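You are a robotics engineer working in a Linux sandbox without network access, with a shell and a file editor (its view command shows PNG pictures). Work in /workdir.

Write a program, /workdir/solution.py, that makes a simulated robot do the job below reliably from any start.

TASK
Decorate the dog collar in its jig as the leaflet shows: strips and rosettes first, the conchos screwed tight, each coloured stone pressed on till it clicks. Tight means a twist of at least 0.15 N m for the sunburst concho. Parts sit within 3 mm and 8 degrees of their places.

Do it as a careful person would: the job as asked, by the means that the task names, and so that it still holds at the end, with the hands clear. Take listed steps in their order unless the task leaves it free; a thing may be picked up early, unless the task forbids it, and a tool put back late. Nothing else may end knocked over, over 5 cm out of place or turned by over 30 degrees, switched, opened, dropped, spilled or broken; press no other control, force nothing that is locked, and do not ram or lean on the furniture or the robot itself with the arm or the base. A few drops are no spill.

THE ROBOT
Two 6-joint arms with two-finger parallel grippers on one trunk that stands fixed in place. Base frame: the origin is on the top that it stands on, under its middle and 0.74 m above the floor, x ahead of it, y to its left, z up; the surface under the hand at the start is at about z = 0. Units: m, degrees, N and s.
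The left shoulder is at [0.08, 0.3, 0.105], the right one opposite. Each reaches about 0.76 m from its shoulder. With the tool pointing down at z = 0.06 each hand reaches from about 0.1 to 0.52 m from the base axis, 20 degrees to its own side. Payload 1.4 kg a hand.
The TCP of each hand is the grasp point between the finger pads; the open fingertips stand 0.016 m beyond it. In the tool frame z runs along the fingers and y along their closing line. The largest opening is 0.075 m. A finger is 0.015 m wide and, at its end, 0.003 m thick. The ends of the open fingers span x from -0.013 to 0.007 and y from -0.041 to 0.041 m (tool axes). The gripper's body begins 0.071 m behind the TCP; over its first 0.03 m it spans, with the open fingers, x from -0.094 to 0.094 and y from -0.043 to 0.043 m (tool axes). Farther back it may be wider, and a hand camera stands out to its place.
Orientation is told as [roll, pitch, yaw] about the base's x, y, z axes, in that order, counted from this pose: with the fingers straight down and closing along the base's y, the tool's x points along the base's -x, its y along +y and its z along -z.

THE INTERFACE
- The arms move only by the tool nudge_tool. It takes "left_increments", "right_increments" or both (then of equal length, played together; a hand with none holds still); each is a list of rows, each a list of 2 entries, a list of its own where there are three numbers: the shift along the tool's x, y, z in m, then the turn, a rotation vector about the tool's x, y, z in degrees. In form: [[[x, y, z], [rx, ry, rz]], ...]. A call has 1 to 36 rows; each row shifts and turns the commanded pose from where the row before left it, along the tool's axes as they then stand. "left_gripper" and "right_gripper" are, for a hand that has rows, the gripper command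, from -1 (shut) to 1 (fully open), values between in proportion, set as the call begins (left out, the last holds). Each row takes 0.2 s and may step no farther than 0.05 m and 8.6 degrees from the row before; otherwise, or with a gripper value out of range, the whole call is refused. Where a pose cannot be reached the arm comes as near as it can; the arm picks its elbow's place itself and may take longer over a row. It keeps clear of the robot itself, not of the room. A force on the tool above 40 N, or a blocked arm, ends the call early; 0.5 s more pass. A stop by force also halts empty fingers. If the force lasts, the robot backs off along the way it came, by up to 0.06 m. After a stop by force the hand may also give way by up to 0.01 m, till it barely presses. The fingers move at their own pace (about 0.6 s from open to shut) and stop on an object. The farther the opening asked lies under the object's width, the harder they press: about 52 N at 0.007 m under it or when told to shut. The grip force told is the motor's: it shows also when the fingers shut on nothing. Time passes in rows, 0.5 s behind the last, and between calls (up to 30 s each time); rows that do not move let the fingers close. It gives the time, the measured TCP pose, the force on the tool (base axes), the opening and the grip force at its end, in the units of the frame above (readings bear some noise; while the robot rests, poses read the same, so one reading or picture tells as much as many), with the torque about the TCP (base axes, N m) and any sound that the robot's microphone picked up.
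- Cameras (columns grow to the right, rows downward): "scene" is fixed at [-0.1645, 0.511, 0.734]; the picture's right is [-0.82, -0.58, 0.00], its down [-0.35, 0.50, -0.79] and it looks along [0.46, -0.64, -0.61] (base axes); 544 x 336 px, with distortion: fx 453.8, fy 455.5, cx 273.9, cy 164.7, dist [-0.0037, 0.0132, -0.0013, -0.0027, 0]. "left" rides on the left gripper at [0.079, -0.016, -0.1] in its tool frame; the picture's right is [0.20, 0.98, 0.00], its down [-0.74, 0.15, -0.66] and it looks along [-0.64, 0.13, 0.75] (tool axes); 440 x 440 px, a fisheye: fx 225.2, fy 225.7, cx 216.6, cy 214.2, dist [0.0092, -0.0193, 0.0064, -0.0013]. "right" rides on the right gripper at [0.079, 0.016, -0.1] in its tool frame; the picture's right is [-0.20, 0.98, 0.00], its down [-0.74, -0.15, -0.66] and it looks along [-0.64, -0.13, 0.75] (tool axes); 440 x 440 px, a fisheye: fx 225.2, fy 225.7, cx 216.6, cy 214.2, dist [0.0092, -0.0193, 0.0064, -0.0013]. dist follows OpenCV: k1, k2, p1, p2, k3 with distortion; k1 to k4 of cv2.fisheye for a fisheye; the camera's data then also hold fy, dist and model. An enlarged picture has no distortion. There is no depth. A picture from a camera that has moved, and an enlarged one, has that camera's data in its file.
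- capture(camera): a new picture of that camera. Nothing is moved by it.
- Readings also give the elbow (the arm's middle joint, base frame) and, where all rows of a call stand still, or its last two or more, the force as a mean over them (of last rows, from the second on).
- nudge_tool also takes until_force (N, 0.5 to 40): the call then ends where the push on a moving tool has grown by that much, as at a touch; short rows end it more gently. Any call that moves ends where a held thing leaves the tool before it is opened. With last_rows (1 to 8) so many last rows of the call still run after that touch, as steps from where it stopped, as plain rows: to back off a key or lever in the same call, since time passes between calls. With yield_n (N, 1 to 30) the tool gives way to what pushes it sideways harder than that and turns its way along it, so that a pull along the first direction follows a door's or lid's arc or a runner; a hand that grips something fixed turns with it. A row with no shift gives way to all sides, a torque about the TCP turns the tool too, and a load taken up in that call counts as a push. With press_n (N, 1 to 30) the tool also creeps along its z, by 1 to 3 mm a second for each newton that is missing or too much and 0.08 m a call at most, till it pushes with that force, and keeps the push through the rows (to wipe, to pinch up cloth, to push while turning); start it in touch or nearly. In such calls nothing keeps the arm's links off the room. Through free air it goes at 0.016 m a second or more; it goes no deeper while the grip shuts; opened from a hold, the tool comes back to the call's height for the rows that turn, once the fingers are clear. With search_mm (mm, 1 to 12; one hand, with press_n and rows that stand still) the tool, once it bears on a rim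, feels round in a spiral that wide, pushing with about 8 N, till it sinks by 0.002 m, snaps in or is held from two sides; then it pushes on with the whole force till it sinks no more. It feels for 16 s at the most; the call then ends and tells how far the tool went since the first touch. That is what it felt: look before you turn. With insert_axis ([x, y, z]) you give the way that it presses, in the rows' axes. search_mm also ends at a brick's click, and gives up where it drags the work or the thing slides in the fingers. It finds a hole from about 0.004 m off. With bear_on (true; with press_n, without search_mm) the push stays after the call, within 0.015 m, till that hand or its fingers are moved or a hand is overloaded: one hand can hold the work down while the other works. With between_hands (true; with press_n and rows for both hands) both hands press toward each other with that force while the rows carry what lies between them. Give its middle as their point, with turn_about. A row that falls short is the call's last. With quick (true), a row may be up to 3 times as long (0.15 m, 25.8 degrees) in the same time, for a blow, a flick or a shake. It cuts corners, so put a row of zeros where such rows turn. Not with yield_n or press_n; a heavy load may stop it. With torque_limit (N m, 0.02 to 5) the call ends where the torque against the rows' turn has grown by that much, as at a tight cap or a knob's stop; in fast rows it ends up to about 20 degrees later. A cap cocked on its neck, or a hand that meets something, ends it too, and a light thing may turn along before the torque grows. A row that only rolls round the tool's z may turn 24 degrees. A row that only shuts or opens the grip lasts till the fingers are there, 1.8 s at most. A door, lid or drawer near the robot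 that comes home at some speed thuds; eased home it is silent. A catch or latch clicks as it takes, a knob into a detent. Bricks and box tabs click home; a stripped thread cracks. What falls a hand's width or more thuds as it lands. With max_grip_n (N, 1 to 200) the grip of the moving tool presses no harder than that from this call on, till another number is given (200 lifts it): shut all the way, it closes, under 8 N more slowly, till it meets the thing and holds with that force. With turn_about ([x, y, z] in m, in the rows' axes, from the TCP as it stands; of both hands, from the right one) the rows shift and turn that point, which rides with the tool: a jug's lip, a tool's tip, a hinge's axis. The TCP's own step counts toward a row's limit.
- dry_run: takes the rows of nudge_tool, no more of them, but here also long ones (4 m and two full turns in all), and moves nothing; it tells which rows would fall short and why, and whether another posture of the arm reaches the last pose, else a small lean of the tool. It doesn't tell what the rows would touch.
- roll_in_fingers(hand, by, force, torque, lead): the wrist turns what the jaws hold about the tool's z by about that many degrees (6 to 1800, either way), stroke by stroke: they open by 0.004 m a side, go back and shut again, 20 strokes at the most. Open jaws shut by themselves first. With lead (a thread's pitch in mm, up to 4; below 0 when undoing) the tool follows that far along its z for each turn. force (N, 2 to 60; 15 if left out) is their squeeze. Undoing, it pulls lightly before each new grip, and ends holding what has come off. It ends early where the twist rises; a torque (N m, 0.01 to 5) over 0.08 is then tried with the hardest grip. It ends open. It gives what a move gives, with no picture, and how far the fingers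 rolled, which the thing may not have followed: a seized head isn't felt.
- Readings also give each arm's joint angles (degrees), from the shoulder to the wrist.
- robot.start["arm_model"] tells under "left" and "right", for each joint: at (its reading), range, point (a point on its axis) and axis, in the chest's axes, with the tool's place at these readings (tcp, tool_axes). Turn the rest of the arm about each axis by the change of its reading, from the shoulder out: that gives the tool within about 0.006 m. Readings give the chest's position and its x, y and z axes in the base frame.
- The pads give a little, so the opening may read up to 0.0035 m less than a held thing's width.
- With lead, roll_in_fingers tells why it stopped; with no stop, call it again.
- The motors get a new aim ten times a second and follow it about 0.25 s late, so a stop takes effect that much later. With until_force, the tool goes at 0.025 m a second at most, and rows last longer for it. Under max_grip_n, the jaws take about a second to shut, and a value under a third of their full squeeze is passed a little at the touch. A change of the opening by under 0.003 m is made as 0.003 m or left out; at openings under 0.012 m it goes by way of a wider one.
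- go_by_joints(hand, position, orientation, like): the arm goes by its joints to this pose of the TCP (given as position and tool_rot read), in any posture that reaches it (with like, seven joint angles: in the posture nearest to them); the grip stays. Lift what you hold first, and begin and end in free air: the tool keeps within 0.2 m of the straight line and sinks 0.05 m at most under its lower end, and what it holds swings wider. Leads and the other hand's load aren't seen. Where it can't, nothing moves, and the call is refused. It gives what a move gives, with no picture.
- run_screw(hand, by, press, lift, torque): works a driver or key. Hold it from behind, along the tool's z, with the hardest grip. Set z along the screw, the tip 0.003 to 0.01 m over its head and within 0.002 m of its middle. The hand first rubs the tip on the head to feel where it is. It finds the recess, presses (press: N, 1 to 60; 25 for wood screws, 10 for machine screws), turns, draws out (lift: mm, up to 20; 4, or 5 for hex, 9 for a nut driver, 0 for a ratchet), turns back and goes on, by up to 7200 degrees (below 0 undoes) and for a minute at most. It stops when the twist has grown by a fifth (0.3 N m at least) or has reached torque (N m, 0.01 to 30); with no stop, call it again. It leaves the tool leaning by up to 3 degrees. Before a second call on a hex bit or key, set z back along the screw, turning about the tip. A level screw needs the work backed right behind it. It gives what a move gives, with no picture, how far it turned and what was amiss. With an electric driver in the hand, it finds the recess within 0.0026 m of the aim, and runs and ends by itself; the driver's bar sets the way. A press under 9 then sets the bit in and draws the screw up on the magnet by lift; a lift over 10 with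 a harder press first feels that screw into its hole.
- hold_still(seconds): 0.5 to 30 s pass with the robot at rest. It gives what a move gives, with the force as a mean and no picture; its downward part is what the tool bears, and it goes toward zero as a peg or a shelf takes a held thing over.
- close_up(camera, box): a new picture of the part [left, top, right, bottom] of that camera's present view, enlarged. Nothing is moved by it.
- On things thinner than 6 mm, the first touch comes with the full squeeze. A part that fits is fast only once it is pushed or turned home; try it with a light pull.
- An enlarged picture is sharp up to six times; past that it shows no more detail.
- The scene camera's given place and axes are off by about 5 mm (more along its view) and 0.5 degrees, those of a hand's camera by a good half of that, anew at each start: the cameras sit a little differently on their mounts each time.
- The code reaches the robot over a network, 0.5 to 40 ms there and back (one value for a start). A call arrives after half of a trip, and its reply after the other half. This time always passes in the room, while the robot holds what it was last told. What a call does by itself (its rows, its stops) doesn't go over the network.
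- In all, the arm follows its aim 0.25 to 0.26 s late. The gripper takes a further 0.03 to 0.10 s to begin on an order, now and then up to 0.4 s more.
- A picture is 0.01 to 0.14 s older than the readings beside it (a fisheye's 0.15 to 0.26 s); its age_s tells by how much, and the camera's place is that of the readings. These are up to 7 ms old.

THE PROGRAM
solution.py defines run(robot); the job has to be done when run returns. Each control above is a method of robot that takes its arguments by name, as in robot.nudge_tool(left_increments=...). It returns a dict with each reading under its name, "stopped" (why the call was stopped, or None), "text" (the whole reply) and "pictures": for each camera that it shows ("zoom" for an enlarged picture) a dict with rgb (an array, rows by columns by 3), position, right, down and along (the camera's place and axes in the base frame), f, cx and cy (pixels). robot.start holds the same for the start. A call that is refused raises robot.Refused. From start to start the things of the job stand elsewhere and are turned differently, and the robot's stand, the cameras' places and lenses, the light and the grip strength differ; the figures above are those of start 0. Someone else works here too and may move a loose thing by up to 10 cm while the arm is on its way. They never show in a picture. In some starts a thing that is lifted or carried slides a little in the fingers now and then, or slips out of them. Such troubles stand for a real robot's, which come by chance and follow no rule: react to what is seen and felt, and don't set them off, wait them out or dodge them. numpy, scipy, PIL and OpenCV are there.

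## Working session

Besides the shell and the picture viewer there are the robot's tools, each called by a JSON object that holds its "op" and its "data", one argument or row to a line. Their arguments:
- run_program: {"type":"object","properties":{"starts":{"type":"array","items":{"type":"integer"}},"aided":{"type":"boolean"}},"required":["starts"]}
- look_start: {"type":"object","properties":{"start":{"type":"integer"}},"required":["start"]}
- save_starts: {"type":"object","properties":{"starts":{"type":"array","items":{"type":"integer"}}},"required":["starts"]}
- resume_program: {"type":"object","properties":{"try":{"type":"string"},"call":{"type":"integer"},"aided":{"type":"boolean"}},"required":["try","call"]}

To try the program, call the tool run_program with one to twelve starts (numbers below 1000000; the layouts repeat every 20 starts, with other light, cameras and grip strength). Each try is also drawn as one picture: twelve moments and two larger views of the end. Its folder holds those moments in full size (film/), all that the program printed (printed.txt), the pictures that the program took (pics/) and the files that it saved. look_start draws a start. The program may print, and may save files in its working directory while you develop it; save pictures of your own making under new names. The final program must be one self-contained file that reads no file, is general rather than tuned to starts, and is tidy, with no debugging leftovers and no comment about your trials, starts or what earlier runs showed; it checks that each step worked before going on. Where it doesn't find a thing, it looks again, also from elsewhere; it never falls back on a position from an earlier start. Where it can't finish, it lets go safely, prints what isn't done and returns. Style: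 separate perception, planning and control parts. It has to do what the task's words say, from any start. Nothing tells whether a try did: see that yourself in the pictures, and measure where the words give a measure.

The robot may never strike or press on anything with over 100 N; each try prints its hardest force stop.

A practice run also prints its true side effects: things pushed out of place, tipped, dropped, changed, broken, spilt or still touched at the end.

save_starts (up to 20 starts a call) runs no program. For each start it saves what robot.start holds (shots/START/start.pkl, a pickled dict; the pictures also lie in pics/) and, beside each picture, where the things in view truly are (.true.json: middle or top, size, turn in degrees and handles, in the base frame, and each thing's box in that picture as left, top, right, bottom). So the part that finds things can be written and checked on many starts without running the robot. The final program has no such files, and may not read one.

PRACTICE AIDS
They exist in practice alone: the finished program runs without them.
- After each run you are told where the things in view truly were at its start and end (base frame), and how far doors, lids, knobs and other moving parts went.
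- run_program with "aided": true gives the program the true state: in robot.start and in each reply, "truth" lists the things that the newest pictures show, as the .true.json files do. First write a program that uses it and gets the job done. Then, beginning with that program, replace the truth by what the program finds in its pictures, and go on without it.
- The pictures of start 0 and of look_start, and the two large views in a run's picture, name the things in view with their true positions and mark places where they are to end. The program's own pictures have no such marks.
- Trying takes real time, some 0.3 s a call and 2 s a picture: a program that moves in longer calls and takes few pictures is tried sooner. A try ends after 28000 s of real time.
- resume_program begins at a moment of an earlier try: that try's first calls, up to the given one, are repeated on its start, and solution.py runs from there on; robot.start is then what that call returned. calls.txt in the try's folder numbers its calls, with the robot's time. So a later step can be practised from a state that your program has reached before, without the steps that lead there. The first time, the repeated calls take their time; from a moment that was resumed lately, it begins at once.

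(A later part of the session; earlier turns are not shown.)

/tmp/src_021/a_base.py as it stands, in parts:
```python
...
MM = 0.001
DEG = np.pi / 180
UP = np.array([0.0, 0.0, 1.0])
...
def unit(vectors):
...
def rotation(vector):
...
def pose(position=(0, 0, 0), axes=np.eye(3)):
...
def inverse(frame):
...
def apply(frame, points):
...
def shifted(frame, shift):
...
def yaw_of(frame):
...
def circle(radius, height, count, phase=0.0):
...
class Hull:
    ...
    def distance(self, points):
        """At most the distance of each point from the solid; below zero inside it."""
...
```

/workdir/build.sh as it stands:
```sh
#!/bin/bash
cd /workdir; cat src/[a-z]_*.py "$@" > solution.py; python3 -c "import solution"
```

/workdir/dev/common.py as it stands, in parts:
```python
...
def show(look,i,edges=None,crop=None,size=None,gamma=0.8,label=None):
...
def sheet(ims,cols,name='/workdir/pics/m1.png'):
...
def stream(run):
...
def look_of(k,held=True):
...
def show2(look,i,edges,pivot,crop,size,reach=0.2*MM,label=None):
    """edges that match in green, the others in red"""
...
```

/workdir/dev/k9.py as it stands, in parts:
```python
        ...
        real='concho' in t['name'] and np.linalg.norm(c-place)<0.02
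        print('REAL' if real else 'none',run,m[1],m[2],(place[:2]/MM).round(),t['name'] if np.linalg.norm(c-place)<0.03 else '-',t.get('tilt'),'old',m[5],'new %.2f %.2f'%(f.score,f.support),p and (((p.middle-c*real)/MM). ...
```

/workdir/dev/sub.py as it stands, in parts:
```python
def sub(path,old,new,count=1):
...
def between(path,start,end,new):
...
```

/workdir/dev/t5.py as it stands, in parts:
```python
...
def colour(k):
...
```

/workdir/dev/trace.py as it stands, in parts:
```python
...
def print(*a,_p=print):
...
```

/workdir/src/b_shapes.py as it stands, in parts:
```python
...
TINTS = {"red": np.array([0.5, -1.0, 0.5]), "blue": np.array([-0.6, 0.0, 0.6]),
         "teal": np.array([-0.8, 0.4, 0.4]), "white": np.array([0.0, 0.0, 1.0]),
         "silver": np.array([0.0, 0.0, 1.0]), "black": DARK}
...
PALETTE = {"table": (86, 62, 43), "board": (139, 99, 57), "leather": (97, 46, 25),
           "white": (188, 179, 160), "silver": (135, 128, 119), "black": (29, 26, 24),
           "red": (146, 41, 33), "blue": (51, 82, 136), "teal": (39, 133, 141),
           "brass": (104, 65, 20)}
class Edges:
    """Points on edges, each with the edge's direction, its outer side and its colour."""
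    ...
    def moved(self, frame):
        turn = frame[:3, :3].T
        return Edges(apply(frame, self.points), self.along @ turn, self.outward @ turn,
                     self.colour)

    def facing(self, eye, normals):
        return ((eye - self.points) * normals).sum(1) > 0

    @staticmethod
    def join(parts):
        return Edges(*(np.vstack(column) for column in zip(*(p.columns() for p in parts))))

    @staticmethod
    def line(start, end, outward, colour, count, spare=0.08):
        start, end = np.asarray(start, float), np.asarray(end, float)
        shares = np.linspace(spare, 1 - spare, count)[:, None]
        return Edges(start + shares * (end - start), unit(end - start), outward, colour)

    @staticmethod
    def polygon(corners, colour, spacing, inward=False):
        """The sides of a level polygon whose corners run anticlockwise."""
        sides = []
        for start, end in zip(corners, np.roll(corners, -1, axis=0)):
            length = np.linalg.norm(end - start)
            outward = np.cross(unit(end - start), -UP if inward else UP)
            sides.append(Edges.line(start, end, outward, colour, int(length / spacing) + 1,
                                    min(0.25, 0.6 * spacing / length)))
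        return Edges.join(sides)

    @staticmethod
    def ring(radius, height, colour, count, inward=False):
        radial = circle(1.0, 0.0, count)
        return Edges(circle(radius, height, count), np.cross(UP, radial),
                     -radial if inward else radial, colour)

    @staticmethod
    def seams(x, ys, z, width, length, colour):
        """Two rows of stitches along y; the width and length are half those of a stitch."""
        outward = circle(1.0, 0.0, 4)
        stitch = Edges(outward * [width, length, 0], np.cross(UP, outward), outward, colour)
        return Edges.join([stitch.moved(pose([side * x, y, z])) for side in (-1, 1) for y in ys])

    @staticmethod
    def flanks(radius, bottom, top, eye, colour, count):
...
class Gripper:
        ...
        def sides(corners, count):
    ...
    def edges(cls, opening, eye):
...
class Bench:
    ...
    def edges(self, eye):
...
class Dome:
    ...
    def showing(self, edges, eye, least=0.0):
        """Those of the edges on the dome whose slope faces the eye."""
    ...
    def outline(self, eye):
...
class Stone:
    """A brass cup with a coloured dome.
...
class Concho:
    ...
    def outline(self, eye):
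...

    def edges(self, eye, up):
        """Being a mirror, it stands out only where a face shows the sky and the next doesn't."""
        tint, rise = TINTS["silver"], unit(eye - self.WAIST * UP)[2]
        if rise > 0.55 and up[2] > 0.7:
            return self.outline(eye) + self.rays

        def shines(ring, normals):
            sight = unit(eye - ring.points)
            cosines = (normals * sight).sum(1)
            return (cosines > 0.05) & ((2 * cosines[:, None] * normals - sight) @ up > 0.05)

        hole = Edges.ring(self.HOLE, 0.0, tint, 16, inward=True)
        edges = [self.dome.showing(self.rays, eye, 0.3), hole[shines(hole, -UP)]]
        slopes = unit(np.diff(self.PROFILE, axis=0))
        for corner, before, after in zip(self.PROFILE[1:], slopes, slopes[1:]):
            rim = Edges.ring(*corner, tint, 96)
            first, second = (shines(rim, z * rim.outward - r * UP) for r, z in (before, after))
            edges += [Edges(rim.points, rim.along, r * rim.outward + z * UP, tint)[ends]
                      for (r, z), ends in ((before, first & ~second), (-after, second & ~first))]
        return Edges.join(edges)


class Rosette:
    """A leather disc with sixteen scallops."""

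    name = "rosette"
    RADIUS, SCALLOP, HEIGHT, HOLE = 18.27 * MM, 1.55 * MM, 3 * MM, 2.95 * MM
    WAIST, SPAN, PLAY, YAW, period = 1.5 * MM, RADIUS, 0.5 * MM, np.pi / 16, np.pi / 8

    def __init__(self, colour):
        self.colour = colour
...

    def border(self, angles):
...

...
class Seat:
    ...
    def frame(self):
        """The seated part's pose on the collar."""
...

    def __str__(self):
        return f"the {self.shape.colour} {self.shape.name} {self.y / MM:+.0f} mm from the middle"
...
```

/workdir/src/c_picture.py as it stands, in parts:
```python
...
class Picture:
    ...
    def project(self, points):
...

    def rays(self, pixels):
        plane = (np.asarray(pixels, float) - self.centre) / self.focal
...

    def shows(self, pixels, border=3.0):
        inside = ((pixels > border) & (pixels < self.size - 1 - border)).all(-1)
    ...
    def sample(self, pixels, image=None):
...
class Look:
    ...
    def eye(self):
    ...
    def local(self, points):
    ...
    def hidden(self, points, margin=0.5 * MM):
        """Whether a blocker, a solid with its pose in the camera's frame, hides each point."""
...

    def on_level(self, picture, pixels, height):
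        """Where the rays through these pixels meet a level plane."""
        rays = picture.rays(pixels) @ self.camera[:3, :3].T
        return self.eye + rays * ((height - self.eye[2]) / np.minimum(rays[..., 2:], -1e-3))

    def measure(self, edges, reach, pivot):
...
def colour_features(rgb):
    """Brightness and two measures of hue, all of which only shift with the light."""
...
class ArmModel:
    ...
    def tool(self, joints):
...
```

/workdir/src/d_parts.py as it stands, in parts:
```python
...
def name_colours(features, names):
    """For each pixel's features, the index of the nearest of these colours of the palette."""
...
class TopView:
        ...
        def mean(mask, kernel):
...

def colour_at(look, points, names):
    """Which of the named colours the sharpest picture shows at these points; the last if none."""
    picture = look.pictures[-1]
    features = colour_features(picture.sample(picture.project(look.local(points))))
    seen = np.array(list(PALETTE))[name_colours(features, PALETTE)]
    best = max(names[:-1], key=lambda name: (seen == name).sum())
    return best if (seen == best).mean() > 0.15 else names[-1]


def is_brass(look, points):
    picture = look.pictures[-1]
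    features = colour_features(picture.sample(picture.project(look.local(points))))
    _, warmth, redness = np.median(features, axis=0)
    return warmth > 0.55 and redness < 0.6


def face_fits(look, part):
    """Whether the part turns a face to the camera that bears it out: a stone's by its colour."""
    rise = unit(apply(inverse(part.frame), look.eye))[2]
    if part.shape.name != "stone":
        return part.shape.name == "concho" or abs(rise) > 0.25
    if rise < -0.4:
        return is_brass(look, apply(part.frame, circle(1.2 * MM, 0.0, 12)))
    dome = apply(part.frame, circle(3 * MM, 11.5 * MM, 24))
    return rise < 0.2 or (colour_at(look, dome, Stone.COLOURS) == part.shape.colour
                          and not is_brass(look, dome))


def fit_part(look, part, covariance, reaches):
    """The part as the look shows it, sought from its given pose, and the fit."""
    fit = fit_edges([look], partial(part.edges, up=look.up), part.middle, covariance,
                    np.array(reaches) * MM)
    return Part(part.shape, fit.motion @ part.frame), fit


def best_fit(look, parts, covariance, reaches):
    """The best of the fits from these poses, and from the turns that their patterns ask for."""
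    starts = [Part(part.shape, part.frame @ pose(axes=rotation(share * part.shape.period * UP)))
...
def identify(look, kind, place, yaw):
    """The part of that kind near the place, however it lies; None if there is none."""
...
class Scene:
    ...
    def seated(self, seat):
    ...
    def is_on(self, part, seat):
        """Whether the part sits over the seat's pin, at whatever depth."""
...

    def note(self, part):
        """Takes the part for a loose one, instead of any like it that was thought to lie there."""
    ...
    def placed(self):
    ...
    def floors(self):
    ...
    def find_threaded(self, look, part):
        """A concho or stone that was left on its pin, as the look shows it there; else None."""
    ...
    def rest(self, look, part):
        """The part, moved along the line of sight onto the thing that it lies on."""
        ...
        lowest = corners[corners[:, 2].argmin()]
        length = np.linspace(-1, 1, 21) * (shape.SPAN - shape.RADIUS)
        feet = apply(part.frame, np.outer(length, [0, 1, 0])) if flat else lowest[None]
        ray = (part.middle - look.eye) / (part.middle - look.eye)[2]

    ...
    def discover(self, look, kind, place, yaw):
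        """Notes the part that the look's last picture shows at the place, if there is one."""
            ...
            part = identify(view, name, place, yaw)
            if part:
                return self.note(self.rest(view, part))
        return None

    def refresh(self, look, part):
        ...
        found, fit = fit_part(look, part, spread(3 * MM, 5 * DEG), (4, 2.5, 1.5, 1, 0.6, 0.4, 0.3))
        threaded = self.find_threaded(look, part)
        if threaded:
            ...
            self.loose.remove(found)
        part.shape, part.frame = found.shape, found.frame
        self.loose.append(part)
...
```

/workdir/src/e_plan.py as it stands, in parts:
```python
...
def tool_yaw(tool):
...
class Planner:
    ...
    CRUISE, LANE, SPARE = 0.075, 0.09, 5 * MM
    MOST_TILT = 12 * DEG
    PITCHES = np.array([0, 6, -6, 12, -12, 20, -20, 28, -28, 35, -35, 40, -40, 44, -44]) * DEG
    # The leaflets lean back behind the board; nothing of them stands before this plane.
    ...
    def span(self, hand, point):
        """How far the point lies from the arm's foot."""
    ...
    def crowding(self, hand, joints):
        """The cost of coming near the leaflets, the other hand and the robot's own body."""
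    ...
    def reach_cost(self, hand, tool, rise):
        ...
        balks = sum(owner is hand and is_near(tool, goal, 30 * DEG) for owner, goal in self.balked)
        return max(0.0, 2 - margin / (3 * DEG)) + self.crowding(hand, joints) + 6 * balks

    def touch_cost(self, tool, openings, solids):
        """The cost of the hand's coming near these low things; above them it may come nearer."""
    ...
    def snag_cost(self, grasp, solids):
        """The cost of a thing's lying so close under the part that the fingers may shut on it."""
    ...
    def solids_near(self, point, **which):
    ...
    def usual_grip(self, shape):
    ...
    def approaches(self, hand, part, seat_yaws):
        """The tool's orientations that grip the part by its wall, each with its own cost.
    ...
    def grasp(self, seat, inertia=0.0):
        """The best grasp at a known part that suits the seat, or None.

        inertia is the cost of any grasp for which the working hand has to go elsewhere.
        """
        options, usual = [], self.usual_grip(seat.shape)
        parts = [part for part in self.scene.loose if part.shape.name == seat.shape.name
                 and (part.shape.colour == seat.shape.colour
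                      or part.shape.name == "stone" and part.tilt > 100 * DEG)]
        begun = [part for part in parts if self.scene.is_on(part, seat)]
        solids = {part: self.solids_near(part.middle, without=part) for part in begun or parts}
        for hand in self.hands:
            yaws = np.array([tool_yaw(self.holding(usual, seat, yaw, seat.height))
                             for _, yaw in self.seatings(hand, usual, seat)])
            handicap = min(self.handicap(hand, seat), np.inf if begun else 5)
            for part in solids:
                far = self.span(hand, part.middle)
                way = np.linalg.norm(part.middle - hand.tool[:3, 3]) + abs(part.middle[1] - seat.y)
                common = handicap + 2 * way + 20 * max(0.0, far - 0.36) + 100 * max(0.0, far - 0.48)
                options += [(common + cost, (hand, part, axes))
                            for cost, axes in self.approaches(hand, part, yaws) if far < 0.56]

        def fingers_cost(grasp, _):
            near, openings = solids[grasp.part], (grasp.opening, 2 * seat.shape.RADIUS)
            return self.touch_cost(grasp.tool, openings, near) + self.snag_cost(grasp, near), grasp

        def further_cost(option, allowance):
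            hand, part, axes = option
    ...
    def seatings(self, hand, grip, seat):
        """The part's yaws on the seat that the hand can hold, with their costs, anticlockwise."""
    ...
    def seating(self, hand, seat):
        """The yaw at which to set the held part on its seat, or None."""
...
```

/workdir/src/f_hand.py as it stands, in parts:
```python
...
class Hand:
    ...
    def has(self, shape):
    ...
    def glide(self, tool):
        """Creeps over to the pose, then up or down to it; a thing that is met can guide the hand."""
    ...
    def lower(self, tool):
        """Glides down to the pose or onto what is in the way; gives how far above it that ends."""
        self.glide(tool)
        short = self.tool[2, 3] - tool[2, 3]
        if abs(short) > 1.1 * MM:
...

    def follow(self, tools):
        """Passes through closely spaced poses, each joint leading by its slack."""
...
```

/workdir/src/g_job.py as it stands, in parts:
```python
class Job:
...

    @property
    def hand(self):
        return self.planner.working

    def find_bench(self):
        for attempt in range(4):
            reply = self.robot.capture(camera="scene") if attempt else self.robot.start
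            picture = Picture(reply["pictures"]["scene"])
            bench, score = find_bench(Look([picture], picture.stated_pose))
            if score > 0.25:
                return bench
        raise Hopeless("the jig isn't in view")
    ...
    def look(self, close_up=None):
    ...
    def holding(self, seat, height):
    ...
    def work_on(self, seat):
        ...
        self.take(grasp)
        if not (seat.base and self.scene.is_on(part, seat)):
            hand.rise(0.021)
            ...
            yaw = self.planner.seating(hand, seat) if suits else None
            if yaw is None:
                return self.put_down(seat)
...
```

```bash
cd /workdir/dev && pkill -f k9.py; cat > k10.py <<'EOF'
from common import *
ims=[]
for spec in sys.argv[1:]:
    run,n,x,y=spec.split(','); run=run.replace('_','_start'); k=[k for k in stream(run) if k['n']==int(n) and len(k['pics'])>1][-1]; l=look_of(k); place=np.array([float(x),float(y),12])*MM
    p=identify(l,'concho',place,0); print(spec,k['tag'],k['held'] and k['held'][0],'%.2f %.2f'%(identify.fit.score,identify.fit.support),identify.fit.in_view,p and (p.middle/MM,p.tilt/DEG))
    ims.append(show2(l,-1,p.edges(l.eye,UP),p.middle,(place,0.025),300,0.4*MM,spec) if p else show(l,-1,None,(place,0.025),300,0.7,spec))
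sheet(ims,4)
EOF
python3 k10.py 024_87,472,83,-300 024_87,540,94,-313 024_86,9,58,-140 023_65,464,218,-80 023_65,329,129,22 023_65,630,58,-273 023_62,29,100,297 023_55,42,46,285 024_94,494,57,-216 024_88,451,244,-238 023_55,176,15,-94 023_68,29,259,171
```

```text
024_87,472,83,-300 look None 0.39 0.46 108 None
024_87,540,94,-313 enlarge None 0.47 0.66 50 (array([  92.  , -309.91,    8.38]), 74.9860748380213)
024_86,9,58,-140 enlarge None 0.39 0.46 112 None
023_65,464,218,-80 look None 0.26 0.36 50 None
023_65,329,129,22 look None 0.26 0.38 48 None
023_65,630,58,-273 look None 0.25 0.35 48 None
023_62,29,100,297 enlarge None 0.57 0.79 52 (array([ 92.03, 299.09,  12.57]), 86.97575596131134)
023_55,42,46,285 enlarge None 0.36 0.50 54 None
024_94,494,57,-216 enlarge None 0.59 0.80 56 (array([  58.22, -215.88,    8.51]), 31.790824398493296)
024_88,451,244,-238 enlarge None 0.50 0.79 34 (array([ 248.04, -237.18,   11.07]), 102.9707783795711)
023_55,176,15,-94 enlarge None 0.56 0.73 66 (array([ 26.92, -90.67,  14.46]), 144.1201088743558)
023_68,29,259,171 enlarge None 0.44 0.59 59 (array([257.83, 171.5 ,  17.13]), 79.28877013049467)
```

View /workdir/pics/m1.png

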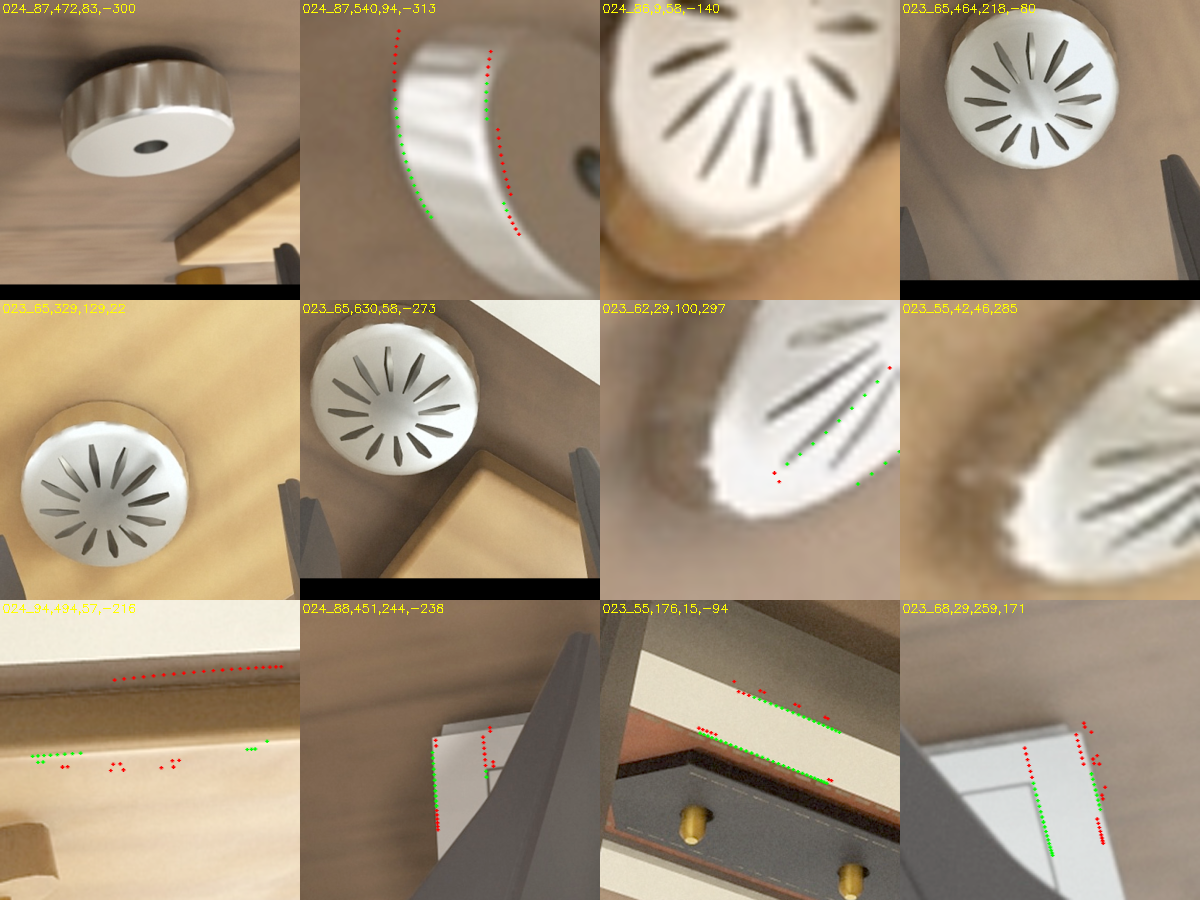

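```bash
cd /workdir/dev && python3 - <<'EOF'
from sub import *
between('b','''    def edges(self, eye, up):
        """Being a mirror''','''class Rosette:''','''    @staticmethod
    def shines(points, normals, eye, up):
        """Whether a mirror at each of the points shows the eye the sky."""
        sight = unit(eye - points)
        cosines = (normals * sight).sum(1)
        return (cosines > 0.05) & ((2 * cosines[:, None] * normals - sight) @ up > 0.05)

    def lit_wall(self, eye, up):
        wall = circle(self.RADIUS, self.WAIST, 96)
        return wall[self.shines(wall, unit(wall * [1, 1, 0]), eye, up)]

    def edges(self, eye, up):
        """Being a mirror, it stands out only where one face shines and the next doesn't."""
        if unit(eye - self.WAIST * UP)[2] > 0.55 and up[2] > 0.7:
            return self.outline(eye) + self.rays
        hole = Edges.ring(self.HOLE, 0.0, TINTS["silver"], 16, inward=True)
        edges = [self.dome.showing(self.rays, eye, 0.3), hole[self.shines(hole.points, -UP, eye, up)]]
        slopes = unit(np.diff(self.PROFILE, axis=0))
        for corner, before, after in zip(self.PROFILE[1:], slopes, slopes[1:]):
            rim = Edges.ring(*corner, TINTS["silver"], 96)
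            first, second = (self.shines(rim.points, z * rim.outward - r * UP, eye, up)
                             for r, z in (before, after))
            edges += [Edges(rim.points, rim.along, r * rim.outward + z * UP, rim.colour)[ends]
                      for (r, z), ends in ((before, first & ~second), (-after, second & ~first))]
        return Edges.join(edges)


''')
EOF
cat > k11.py <<'EOF'
from common import *
S={}
def stripes(l,p):
    into=inverse(p.frame); w=p.shape.lit_wall(apply(into,l.eye),into[:3,:3]@UP); pic=l.pictures[-1]
    w=w[~l.hidden(apply(p.frame,w))] if len(w) else w
    if len(w)<3: return len(w),None
    b=[colour_features(pic.sample(pic.project(l.local(apply(p.frame@pose(axes=rotation(a*DEG*UP)),w)))))[:,0] for a in (-8,0,8)]
    d=abs(b[0]+b[2]-2*b[1]); return len(w),np.percentile(d,[25,50,75]).round(3)*100
for spec in '024_87,493,97,-303 024_87,497,97,-303 024_87,500,97,-303 024_87,504,97,-303 024_87,540,97,-305 023_62,29,100,297 024_94,494,57,-216 024_88,451,244,-238 023_55,176,15,-94 023_68,29,259,171 024_100,465,26,-289 024_100,668,15,-174 024_84,39,254,160 024_86,348,167,152 024_96,459,-1,58 024_96,766,15,106 024_96,848,15,-226 024_98,468,-24,-289 023_55,147,260,-242 023_65,164,20,-289 024_94,521,226,-251'.split():
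    run,n,x,y=spec.split(','); run=run.replace('_','_start'); A=S.get(run) or S.setdefault(run,stream(run)); k=[k for k in A if k['n']==int(n) and len(k['pics'])>1][-1]; l=look_of(k,False); place=np.array([float(x),float(y),12])*MM
    p=identify(l,'concho',place,0); print(spec,'%.2f %.2f'%(identify.fit.score,identify.fit.support),p and (round(p.tilt/DEG),stripes(l,p)),flush=True)
EOF
python3 k11.py
```

```text
024_87,493,97,-303 0.62 0.88 (91, (23, array([ 7.1, 14.7, 31.8])))
024_87,497,97,-303 0.59 0.85 (90, (23, array([ 9.8, 26.6, 42.2])))
024_87,500,97,-303 0.63 0.91 (89, (23, array([ 7.7, 18.5, 46. ])))
024_87,504,97,-303 0.70 1.00 (89, (23, array([ 7.2, 13.1, 28.4])))
024_87,540,97,-305 0.68 0.96 (88, (23, array([ 7.8, 12.4, 23.4])))
023_62,29,100,297 0.57 0.79 (87, (23, array([13.8, 39. , 69. ])))
024_94,494,57,-216 0.59 0.80 (32, (21, array([3.8, 5.7, 7.6])))
024_88,451,244,-238 0.50 0.79 (103, (14, array([1.4, 2.8, 5.3])))
023_55,176,15,-94 0.56 0.73 (144, (22, array([1. , 1.4, 2.6])))
023_68,29,259,171 0.44 0.59 (79, (23, array([0.4, 0.6, 1.5])))
024_100,465,26,-289 0.46 0.59 (148, (22, array([0.2, 0.4, 0.9])))
024_100,668,15,-174 0.53 0.69 (145, (22, array([0.1, 0.4, 0.6])))
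024_84,39,254,160 0.46 0.59 (136, (22, array([0.7, 1.2, 5.8])))
024_86,348,167,152 0.46 0.59 (116, (23, array([0.3, 0.5, 0.8])))
024_96,459,-1,58 0.53 0.64 (7, (0, None))
024_96,766,15,106 0.49 0.69 (34, (22, array([0.6, 1. , 1.9])))
024_96,848,15,-226 0.48 0.70 (36, (24, array([0.5, 1.5, 2. ])))
024_98,468,-24,-289 0.51 0.65 (148, (22, array([0.5, 0.9, 1.4])))
023_55,147,260,-242 0.48 0.67 (93, (23, array([1.6, 3.1, 4.7])))
023_65,164,20,-289 0.52 0.68 (144, (22, array([0.8, 1.5, 2.2])))
024_94,521,226,-251 0.54 0.73 (99, (23, array([0.7, 1.5, 2.6])))
```

```bash
cd /workdir/dev && python3 - <<'EOF'
from sub import *
# --- perception
between('d','''def colour_at(look, points, names):''','''def fit_part(look''','''def colour_at(look, points, names):
    """Which of the named colours the sharpest picture shows at these points; the last if none."""
    seen = np.array(list(PALETTE))[name_colours(look.features(points), PALETTE)]
    best = max(names[:-1], key=lambda name: (seen == name).sum())
    return best if (seen == best).mean() > 0.15 else names[-1]


def is_brass(look, points):
    _, warmth, redness = np.median(look.features(points), axis=0)
    return warmth > 0.55 and redness < 0.6


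def is_fluted(look, part):
    """Whether a concho's wall, if it shines, shows the stripes that no plain bright edge has."""
    wall = part.shape.lit_wall(*part.local(look.eye, look.up))
    if len(wall) < 8:
        return True
    left, middle, right = (look.features(apply(part.frame, wall @ rotation(turn * DEG * UP)))[:, 0]
                           for turn in (-8, 0, 8))
    return np.median(np.abs(left + right - 2 * middle)) > 0.07


def face_fits(look, part):
    """Whether the part turns a face to the camera that bears it out: a stone's by its colour."""
    rise = unit(apply(inverse(part.frame), look.eye))[2]
    if part.shape.name == "concho":
        return abs(rise) > 0.55 or is_fluted(look, part)
    if part.shape.name != "stone":
        return abs(rise) > 0.25
    if rise < -0.4:
        return is_brass(look, apply(part.frame, circle(1.2 * MM, 0.0, 12)))
    dome = apply(part.frame, circle(3 * MM, 11.5 * MM, 24))
    return rise < 0.2 or (colour_at(look, dome, Stone.COLOURS) == part.shape.colour
                          and not is_brass(look, dome))


''')
sub('d','''    def edges(self, eye, up):
        into = inverse(self.frame)
        return self.shape.edges(apply(into, eye), into[:3, :3] @ up).moved(self.frame)
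''','''    @property
    def spine(self):
        """Points of its underside along its length, no nearer its ends than its sides."""
        return apply(self.frame, np.outer(np.linspace(-1, 1, 21), [0, self.shape.SPAN - self.shape.RADIUS, 0]))

    def local(self, eye, up):
        return apply(inverse(self.frame), eye), up @ self.frame[:3, :3]

    def edges(self, eye, up):
        return self.shape.edges(*self.local(eye, up)).moved(self.frame)
''')
sub('c','''    def on_level(self, picture, pixels, height):
        """Where the rays through these pixels meet a level plane."""
        rays = picture.rays(pixels) @ self.camera[:3, :3].T
        return self.eye + rays * ((height - self.eye[2]) / np.minimum(rays[..., 2:], -1e-3))
''','''    def features(self, points):
        """The colour features that the sharpest picture shows at these points."""
        picture = self.pictures[-1]
        return colour_features(picture.sample(picture.project(self.local(points))))
''')
sub('d','''        length = np.linspace(-1, 1, 21) * (shape.SPAN - shape.RADIUS)
        feet = apply(part.frame, np.outer(length, [0, 1, 0])) if flat else lowest[None]
''','''        feet = part.spine if flat else lowest[None]
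''')
sub('d','''            if part:
                return self.note(self.rest(view, part))
        return None
''','''            part = part and self.rest(view, part)
            if part and self.has_room(part):
                return self.note(part)
        return None
''')
between('d','''        threaded = self.find_threaded(look, part)''','''        part.shape, part.frame = found.shape''','''        found = self.find_threaded(look, part) or (
            fit.support > 0.7 and face_fits(look, found) and self.rest(look, found))
        if not (found and self.has_room(found)):
            found = self.discover(look, part.shape.name, part.middle, yaw_of(part.frame))
            if found is None or found.shape.name != part.shape.name:
                return False
            self.loose.remove(found)
''')
sub('d','''    def note(self, part):''','''    def has_room(self, part):
        """Whether the part can lie there: its middle is inside no floor and no fastened part."""
        solids = self.floors() + [placed.solid for placed in self.placed()]
        return all(solid.distance(part.middle[None])[0] > -1 * MM for solid in solids)

    def in_the_way(self, seat):
        """The loose parts that lie on the seat, or so near it that the fingers have no room."""
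        solid = self.seated(seat).solid
        return [part for part in self.loose if len(part.misses) < 4
                and solid.distance(part.spine).min() < part.shape.RADIUS + 12 * MM]

    def note(self, part):''')
# --- planning
sub('e','''        return max(0.0, 2 - margin / (3 * DEG)) + self.crowding(hand, joints) + 6 * balks
''','''        stretch = max(0.0, self.STRAIGHT_ELBOW - joints[2]) / (7 * DEG)
        return max(0.0, 2 - margin / (3 * DEG)) + stretch ** 2 + self.crowding(hand, joints) + 6 * balks
''')
sub('e','''    MOST_TILT = 12 * DEG
''','''    # A part is seated at no more tilt in the fingers; a straighter elbow holds the tool badly.
    MOST_TILT, STRAIGHT_ELBOW = 12 * DEG, 58 * DEG
''')
between('e','''        options, usual = [], self.usual_grip(seat.shape)''','''        def further_cost(option, allowance):''','''        options, usual = [], self.usual_grip(seat.shape)
        parts = self.scene.in_the_way(seat) or [
            part for part in self.scene.loose
            if seat.takes(part.shape) or part.shape.name == seat.shape.name and part.tilt > 100 * DEG]
        begun = [part for part in parts if self.scene.is_on(part, seat)]
        solids = {part: self.solids_near(part.middle, without=part) for part in begun or parts}
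        for hand in self.hands:
            yaws = np.array([tool_yaw(self.holding(usual, seat, yaw, seat.height))
                             for _, yaw in self.seatings(hand, usual, seat)])
            handicap = min(self.handicap(hand, seat), np.inf if begun else 5)
            for part in solids:
                far = self.span(hand, part.middle)
                way = np.linalg.norm(part.middle - hand.tool[:3, 3]) + abs(part.middle[1] - seat.y)
                common = handicap + 2 * way + 20 * max(0.0, far - 0.36) + 50 * max(0.0, far - 0.48)
                options += [(common + cost, (hand, part, axes))
                            for cost, axes in self.approaches(hand, part, yaws) if far < 0.56]

        def fingers_cost(grasp, _):
            near, openings = solids[grasp.part], (grasp.opening, 2 * grasp.part.shape.RADIUS)
            return self.touch_cost(grasp.tool, openings, near) + self.snag_cost(grasp, near), grasp

''')
sub('e','''        """The best grasp at a known part that suits the seat, or None.
''','''        """The best grasp at a part in the seat's way, else at one that suits it; or None.
''')
sub('b','''    def __str__(self):''','''    def takes(self, shape):
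        return (shape.name, shape.colour) == (self.shape.name, self.shape.colour)

    def __str__(self):''')
# --- control
between('f','''        self.glide(tool)
        short = self.tool''','''    def follow(self''','''        def short():
            return self.tool[2, 3] - tool[2, 3]

        self.glide(tool)
        if abs(short()) > 1.1 * MM:
            self.glide(shifted(tool, -np.clip(short(), -1.3 * MM, 2 * MM) * UP))
        if short() > 1.5 * MM:
            self.glide(shifted(tool, (short() - 1.5 * MM) * UP))
        return short()

''')
between('g','''        if not (seat.base and self.scene.is_on(part, seat)):''','''            if yaw is None:''','''        suits = seat.takes(part.shape)
        if not (suits and seat.base and self.scene.is_on(part, seat)):
            hand.rise(0.021)
            hand.heard = ""
            yaw = self.planner.seating(hand, seat) if suits else None
''')
EOF
grep -n "on_level\|\.rays(" ../src/*.py; sed -n '/def work_on/,/def recover/p' ../src/g_job.py; cat p1.py; cat smoke.py
```

```text
    def work_on(self, seat):
        """Takes a part for the seat and either fastens it there or sets it down more handily."""
        grasp = self.approach(seat)
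        hand, part = grasp.hand, grasp.part
        self.take(grasp)
        suits = seat.takes(part.shape)
        if not (suits and seat.base and self.scene.is_on(part, seat)):
            hand.rise(0.021)
            hand.heard = ""
            yaw = self.planner.seating(hand, seat) if suits else None
            if yaw is None:
                return self.put_down(seat)
            self.thread(seat, yaw)
            handicaps = {other: self.planner.handicap(other, seat) for other in self.hands}
            if handicaps[hand] > min(handicaps.values()) + 6:
                return self.release()
        return self.fasten(seat)

    def recover(self, seat):
exec(open('/workdir/dev/common.py').read())
L=pickle.load(open('/workdir/dev/layouts.pkl','rb')); SH={'stone':Stone,'concho':Concho,'rosette':Rosette,'strip':Strip}
class R: pass
def setup(n):
    org,parts=L[n]; r=R(); r.start=pickle.load(open(f'/workdir/shots/{n}/start.pkl','rb'))
    hands=[Hand(r,h,pose(org)) for h in HANDS]; S=Scene(0); S.loose=[Part(SH[a](b),F) for a,b,F in parts]; P=Planner(S,hands)
    for h in hands: h.joints=h.model.joints_for(P.reachable(h,P.parking(h)))
    return P,S,hands
def desc(T): 
    e=Rotation.from_matrix(T[:3,:3]@TOOL_DOWN).as_euler('ZYX',degrees=True); return '%d/%d/%d'%tuple(np.round(e))
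if __name__=='__main__':
  for n in map(int,sys.argv[1:]):
    P,S,hands=setup(n); line=[]; T0=time.time(); relays=0
    for seat in leaflet_steps():
        for k in range(5):
            t=time.time(); g=P.grasp(seat); t=time.time()-t
            if not g: line.append(f'NO {seat}'); break
            h=g.hand; c=P.last_cost; S.loose.remove(g.part); h.held=between_pads(Part(g.part.shape,g.grip)); park=h.joints
            rt=P.route(h,shifted(g.tool,0.025*UP)); h.joints=h.model.joints_for(shifted(g.tool,0.01*UP))
            y=P.seating(h,seat) if g.part.shape.colour==seat.shape.colour or g.part.tilt<1.7 else None
            s=f'{seat.shape.name[:3]}{seat.y*1000:+.0f} {h.name[0]} ({g.part.middle[0]*1000:.0f},{g.part.middle[1]*1000:.0f},t{g.part.tilt/DEG:.0f}) {desc(g.tool)} c{c:.1f} t{t:.1f}'
            if y is not None:
                T=P.holding(h.held.frame,seat,y,seat.entry+0.015); r2=P.route(h,T)
                sw=P.sweep(h,P.usual_grip(seat.shape),seat) if seat.shape.name=='concho' else None
                if c>4 or not rt or not r2 or (sw and sw[0]-sw[1]<2.8) or t>3: line.append(s+f' ->{desc(T)} r{rt and len(rt)},{r2 and len(r2)}'+(f' sw{(sw[0]-sw[1])/DEG:.0f}' if sw else ''))
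                S.filled.append(seat); h.held=None; h.joints=park; break
            t=time.time(); T=P.resting_place(h,seat); t=time.time()-t; relays+=1
            if T is None: line.append(s+' NOPLACE'); break
            p=Part(h.held.shape,T@h.held.frame)
            if not(c<14.5 and g.part.tilt<0.2 and P.last_cost<3 and t<3): line.append(s+f' down ({p.middle[0]*1000:.0f},{p.middle[1]*1000:.0f},t{p.tilt/DEG:.0f}) {desc(T)} c{P.last_cost:.1f} t{t:.1f}')
            low=p.solid.corners[:,2].min(); ax=p.frame[:3,2]
            goal=UP if p.tilt<55*DEG else unit(ax*[1,1,0]) if p.tilt<103*DEG else -UP
            p=Part(p.shape,motion(np.r_[0,0,0,rotation_vector(turn_onto(ax,goal))],p.middle)@p.frame); p.frame[2,3]+=low-p.solid.corners[:,2].min()
            S.loose.append(p); h.held=None; h.joints=park
    print(n,L[n][0][:2],f'relays {relays} {time.time()-T0:.0f}s',*line,sep='\n   ' if 0 else ' | ')
"""Runs solution.py against a stand-in robot: exact kinematics, perception replaced by an oracle."""
import sys,os,pickle,runpy,numpy as np,time
os.makedirs('/tmp/smoke',exist_ok=True); os.chdir('/tmp/smoke')
G={}; exec(compile(open('/workdir/solution.py').read(),'solution.py','exec'),G); globals().update({k:v for k,v in G.items() if k[0]!='_' and k!='print'})
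start=pickle.load(open('/workdir/shots/%s/start.pkl'%(sys.argv[1] if len(sys.argv)>1 else 0),'rb'))
class Robot:
    class Refused(Exception): pass
    def __init__(s):
        s.start=start; s.r=dict(start); s.ch={h:Chain(start,h) for h in HANDS}; s.n=0
        s.q={h:np.array(start[h+'_joint angles'])[Chain.JOINTS]*DEG for h in HANDS}; s.T={h:s.ch[h].forward(s.q[h]) for h in HANDS}
    def reply(s,h=None):
        s.n+=1
        if s.n>int(os.environ.get('N',60)): raise SystemExit('smoke ok')
        if h:
            q=s.ch[h].backward(s.T[h],s.q[h]); s.q[h]=s.q[h] if q is None else q; a=np.zeros(7); a[Chain.JOINTS]=s.q[h]/DEG
            s.r[h+'_joint angles']=a.tolist(); s.r[h+'_position']=s.T[h][:3,3].tolist(); s.r[h+'_tool_rot']=Rotation.from_matrix(s.T[h][:3,:3]@TOOL_DOWN).as_euler('xyz',degrees=True).tolist()
        return dict(s.r,stopped=None,text='',pictures=dict(start['pictures'],zoom=dict(start['pictures']['left'],model=None,dist=None)))
    def go_by_joints(s,hand,position,orientation,like=None):
        s.T[hand]=pose(position,Rotation.from_euler('xyz',orientation,degrees=True).as_matrix()@TOOL_DOWN); return s.reply(hand)
    def nudge_tool(s,**k):
        h='left' if 'left_increments' in k else 'right'; assert 1<=len(k[h+'_increments'])<=36
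        for t,r in k[h+'_increments']:
            assert np.linalg.norm(t)<=.05 and (np.linalg.norm(r)<=8.6 or np.linalg.norm(r[:2])<1e-3),(t,r)
            s.T[h]=s.T[h]@pose(t,rotation(np.array(r)*DEG))
        if h+'_gripper' in k: s.r[h+'_opening']=(k[h+'_gripper']+1)/2*.075
        return s.reply(h)
    def capture(s,camera): return s.reply()
    def close_up(s,camera,box): return s.reply()
G['run'](Robot())
```

```bash
cd /workdir/dev && python3 - <<'EOF'
from sub import *
between('c','''    def rays(self, pixels):''','''    def shows(self''','')
between('e','''        parts = self.scene.in_the_way(seat) or [''','''        for hand in self.hands:
            yaws''','''        parts = self.scene.next_for(seat)
        begun = any(self.scene.is_on(part, seat) for part in parts)
        solids = {part: self.solids_near(part.middle, without=part) for part in parts}
''')
sub('e','''        """The best grasp at a part in the seat's way, else at one that suits it; or None.
''','''        """The best grasp at a known part that is next for the seat, or None.
''')
between('d','''    def in_the_way(self, seat):''','''    def note(self''','''    def next_for(self, seat):
        """The loose parts of which one is to be taken next for the seat.

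        First come those in its way, then one that is on its pin, then any that may suit it.
        """
        solid = self.seated(seat).solid
        suiting = [part for part in self.loose if seat.takes(part.shape)
                   or part.shape.name == seat.shape.name == "stone" and part.tilt > 100 * DEG]
        begun = [part for part in suiting if self.is_on(part, seat)]
        in_the_way = [part for part in self.loose if part not in begun and len(part.misses) < 4
                      and solid.distance(part.spine).min() < part.shape.RADIUS + 12 * MM]
        return in_the_way or begun or suiting

''')
EOF
(OMP_NUM_THREADS=1 python3 p1.py 0 1 2 3 4 5 6 7 8 9 > /tmp/p_a.txt 2>&1 &); OMP_NUM_THREADS=1 python3 p1.py 10 11 12 13 14 15 16 17 18 19 > /tmp/p_b.txt 2>&1; sleep 30; cat /tmp/p_a.txt /tmp/p_b.txt | cut -c1-900
```

```text
10 | [ 0.19 -0.1 ] | relays 0 8s | NO the white stone -96 mm from the middle | NO the red stone -128 mm from the middle | NO the blue stone -160 mm from the middle
11 | [0.19 0.  ] | relays 0 7s | NO the white stone -96 mm from the middle | NO the red stone -128 mm from the middle
12 | [0.24 0.  ] | relays 0 7s
13 | [0.19 0.  ] | relays 0 7s | NO the silver concho -54 mm from the middle | NO the blue stone -160 mm from the middle
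14 | [ 0.24 -0.05] | relays 1 12s | NO the silver concho -54 mm from the middle | sto-96 r (203,38,t0) -75/0/0 c4.1 t0.4 ->-75/0/0 r3,3 | sto-128 l (223,131,t0) 75/0/0 c16.1 t2.8 down (140,-0,t0) 53/0/0 c0.8 t0.9 | NO the blue stone -160 mm from the middle
15 | [0.24 0.05] | relays 0 8s | sto+160 l (165,-75,t0) 60/0/0 c4.1 t0.7 ->60/0/0 r3,3 | NO the red stone +128 mm from the middle | sto+96 r (130,-263,t40) -97/35/0 c6.3 t0.6 ->-37/-5/0 r3,3 | sto-96 r (221,-75,t0) -75/0/0 c4.6 t0.6 ->-60/0/0 r3,3 | NO the red stone -128 mm from the middle
16 | [ 0.24 -0.15] | relays 0 9s | str-128 r (156,136,t0) 93/0/0 c4.5 t0.2 ->90/0/0 r3,3 | con+0 l (193,260,t0) 0/0/0 c7.6 t0.6 ->-168/0/0 r3,3 sw15 | NO the silver concho -54 mm from the middle | NO the white stone -96 mm from the middle
17 | [0.24 0.05] | relays 0 8s | sto+160 l (212,-32,t0) 75/0/0 c4.4 t0.7 ->75/0/0 r3,3 | NO the red stone -128 mm from the middle
18 | [0.24 0.  ] | relays 0 7s | NO the red stone +128 mm from the middle | NO the red stone -128 mm from the middle | NO the blue stone -160 mm from the middle
19 | [ 0.24 -0.15] | relays 0 10s | str-128 r (146,165,t0) 90/-6/0 c4.4 t0.2 ->90/-6/0 r3,3 | con+0 l (56,309,t0) 15/0/0 c6.1 t0.5 ->-165/0/0 r3,3 sw15 | NO the silver concho -54 mm from the middle | NO the white stone -96 mm from the middle | sto-160 r (257,-257,t0) -90/0/0 c13.9 t1.9 ->-90/0/0 r3,3
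```

```bash
sleep 45; cat /tmp/p_a.txt | cut -c1-1100; pgrep -f p1.py
```

```text
0 | [ 0.19 -0.1 ] | relays 1 10s | str-128 r (151,143,t0) 93/-6/0 c4.7 t0.1 ->90/-6/0 r3,3 | con-54 l (67,339,t0) 0/0/0 c6.1 t0.5 ->-158/0/0 r3,3 sw30 | NO the red stone -128 mm from the middle | sto-160 l (125,244,t39) 88/20/0 c17.0 t0.9 down (100,140,t1) 43/-20/0 c1.0 t1.2
1 | [0.24 0.05] | relays 0 8s | NO the silver concho -54 mm from the middle | sto-160 r (202,-59,t0) -75/0/0 c4.0 t0.4 ->-60/0/0 r3,3
2 | [ 0.24 -0.05] | relays 0 10s | str-128 r (144,102,t6) 98/-12/0 c5.5 t0.1 ->90/-6/0 r3,3 | con-54 l (93,309,t0) 0/0/0 c4.6 t0.5 ->-92/0/0 r3,3 sw90 | sto-96 l (215,67,t0) 75/0/0 c6.7 t1.0 ->47/0/0 r3,3 | NO the red stone -128 mm from the middle
3 | [ 0.19 -0.15] | relays 0 13s | con-54 r (206,115,t0) 0/-6/0 c5.5 t0.7 ->6/-6/0 r3,3 sw90 | sto-96 r (223,227,t0) 165/12/0 c10.8 t2.3 ->136/12/0 r3,3
4 | [ 0.24 -0.05] | relays 0 9s | NO the silver concho -54 mm from the middle | sto-96 l (213,84,t0) 75/0/0 c6.2 t0.6 ->46/0/0 r3,3 | sto-128 r (205,119,t0) -75/6/6 c11.0 t2.3 ->-76/6/0 r3,3 | NO the blue stone -160 mm from the middle
5 | [ 0.19 -0.2 ] | relays 0 11s | con+0 r (217,-79,t0) 75/0/0 c2.9 t1.6 ->25/0/0 r3,3 sw105 | con-54 r (59,-273,t0) 45/0/0 c5.6 t1.5 ->-36/0/0 r3,4 sw75 | NO the white stone -96 mm from the middle | NO the red stone -128 mm from the middle
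6 | [0.24 0.05] | relays 3 67s | NO the silver concho -54 mm from the middle | sto+160 l (214,-74,t0) 75/0/-6 c8.0 t1.5 ->75/0/0 r3,3 | sto-96 l (45,30,t165) 0/28/-6 c51.4 t53.2 down (80,20,t112) 0/-44/0 c0.2 t0.5 | sto-96 l (80,20,t180) 0/-44/0 c42.1 t0.3 down (80,-0,t96) 45/40/0 c0.8 t3.0 | sto-96 l (80,-0,t90) 45/-20/0 c15.2 t0.3 down (80,-20,t30) 45/40/0 c0.4 t0.9
7 | [0.19 0.  ] | relays 0 8s | NO the red stone -128 mm from the middle
8 | [ 0.19 -0.1 ] | relays 0 8s | NO the silver concho -54 mm from the middle | NO the red stone -128 mm from the middle
9 | [ 0.24 -0.15] | relays 0 9s | str-128 r (145,142,t9) 93/0/0 c4.9 t0.1 ->90/-9/0 r3,3 | NO the white stone -96 mm from the middle
```

```bash
cd /workdir && ./build.sh dev/trace.py && N=40 python3 dev/smoke.py 0
```

```text
smoke ok
```

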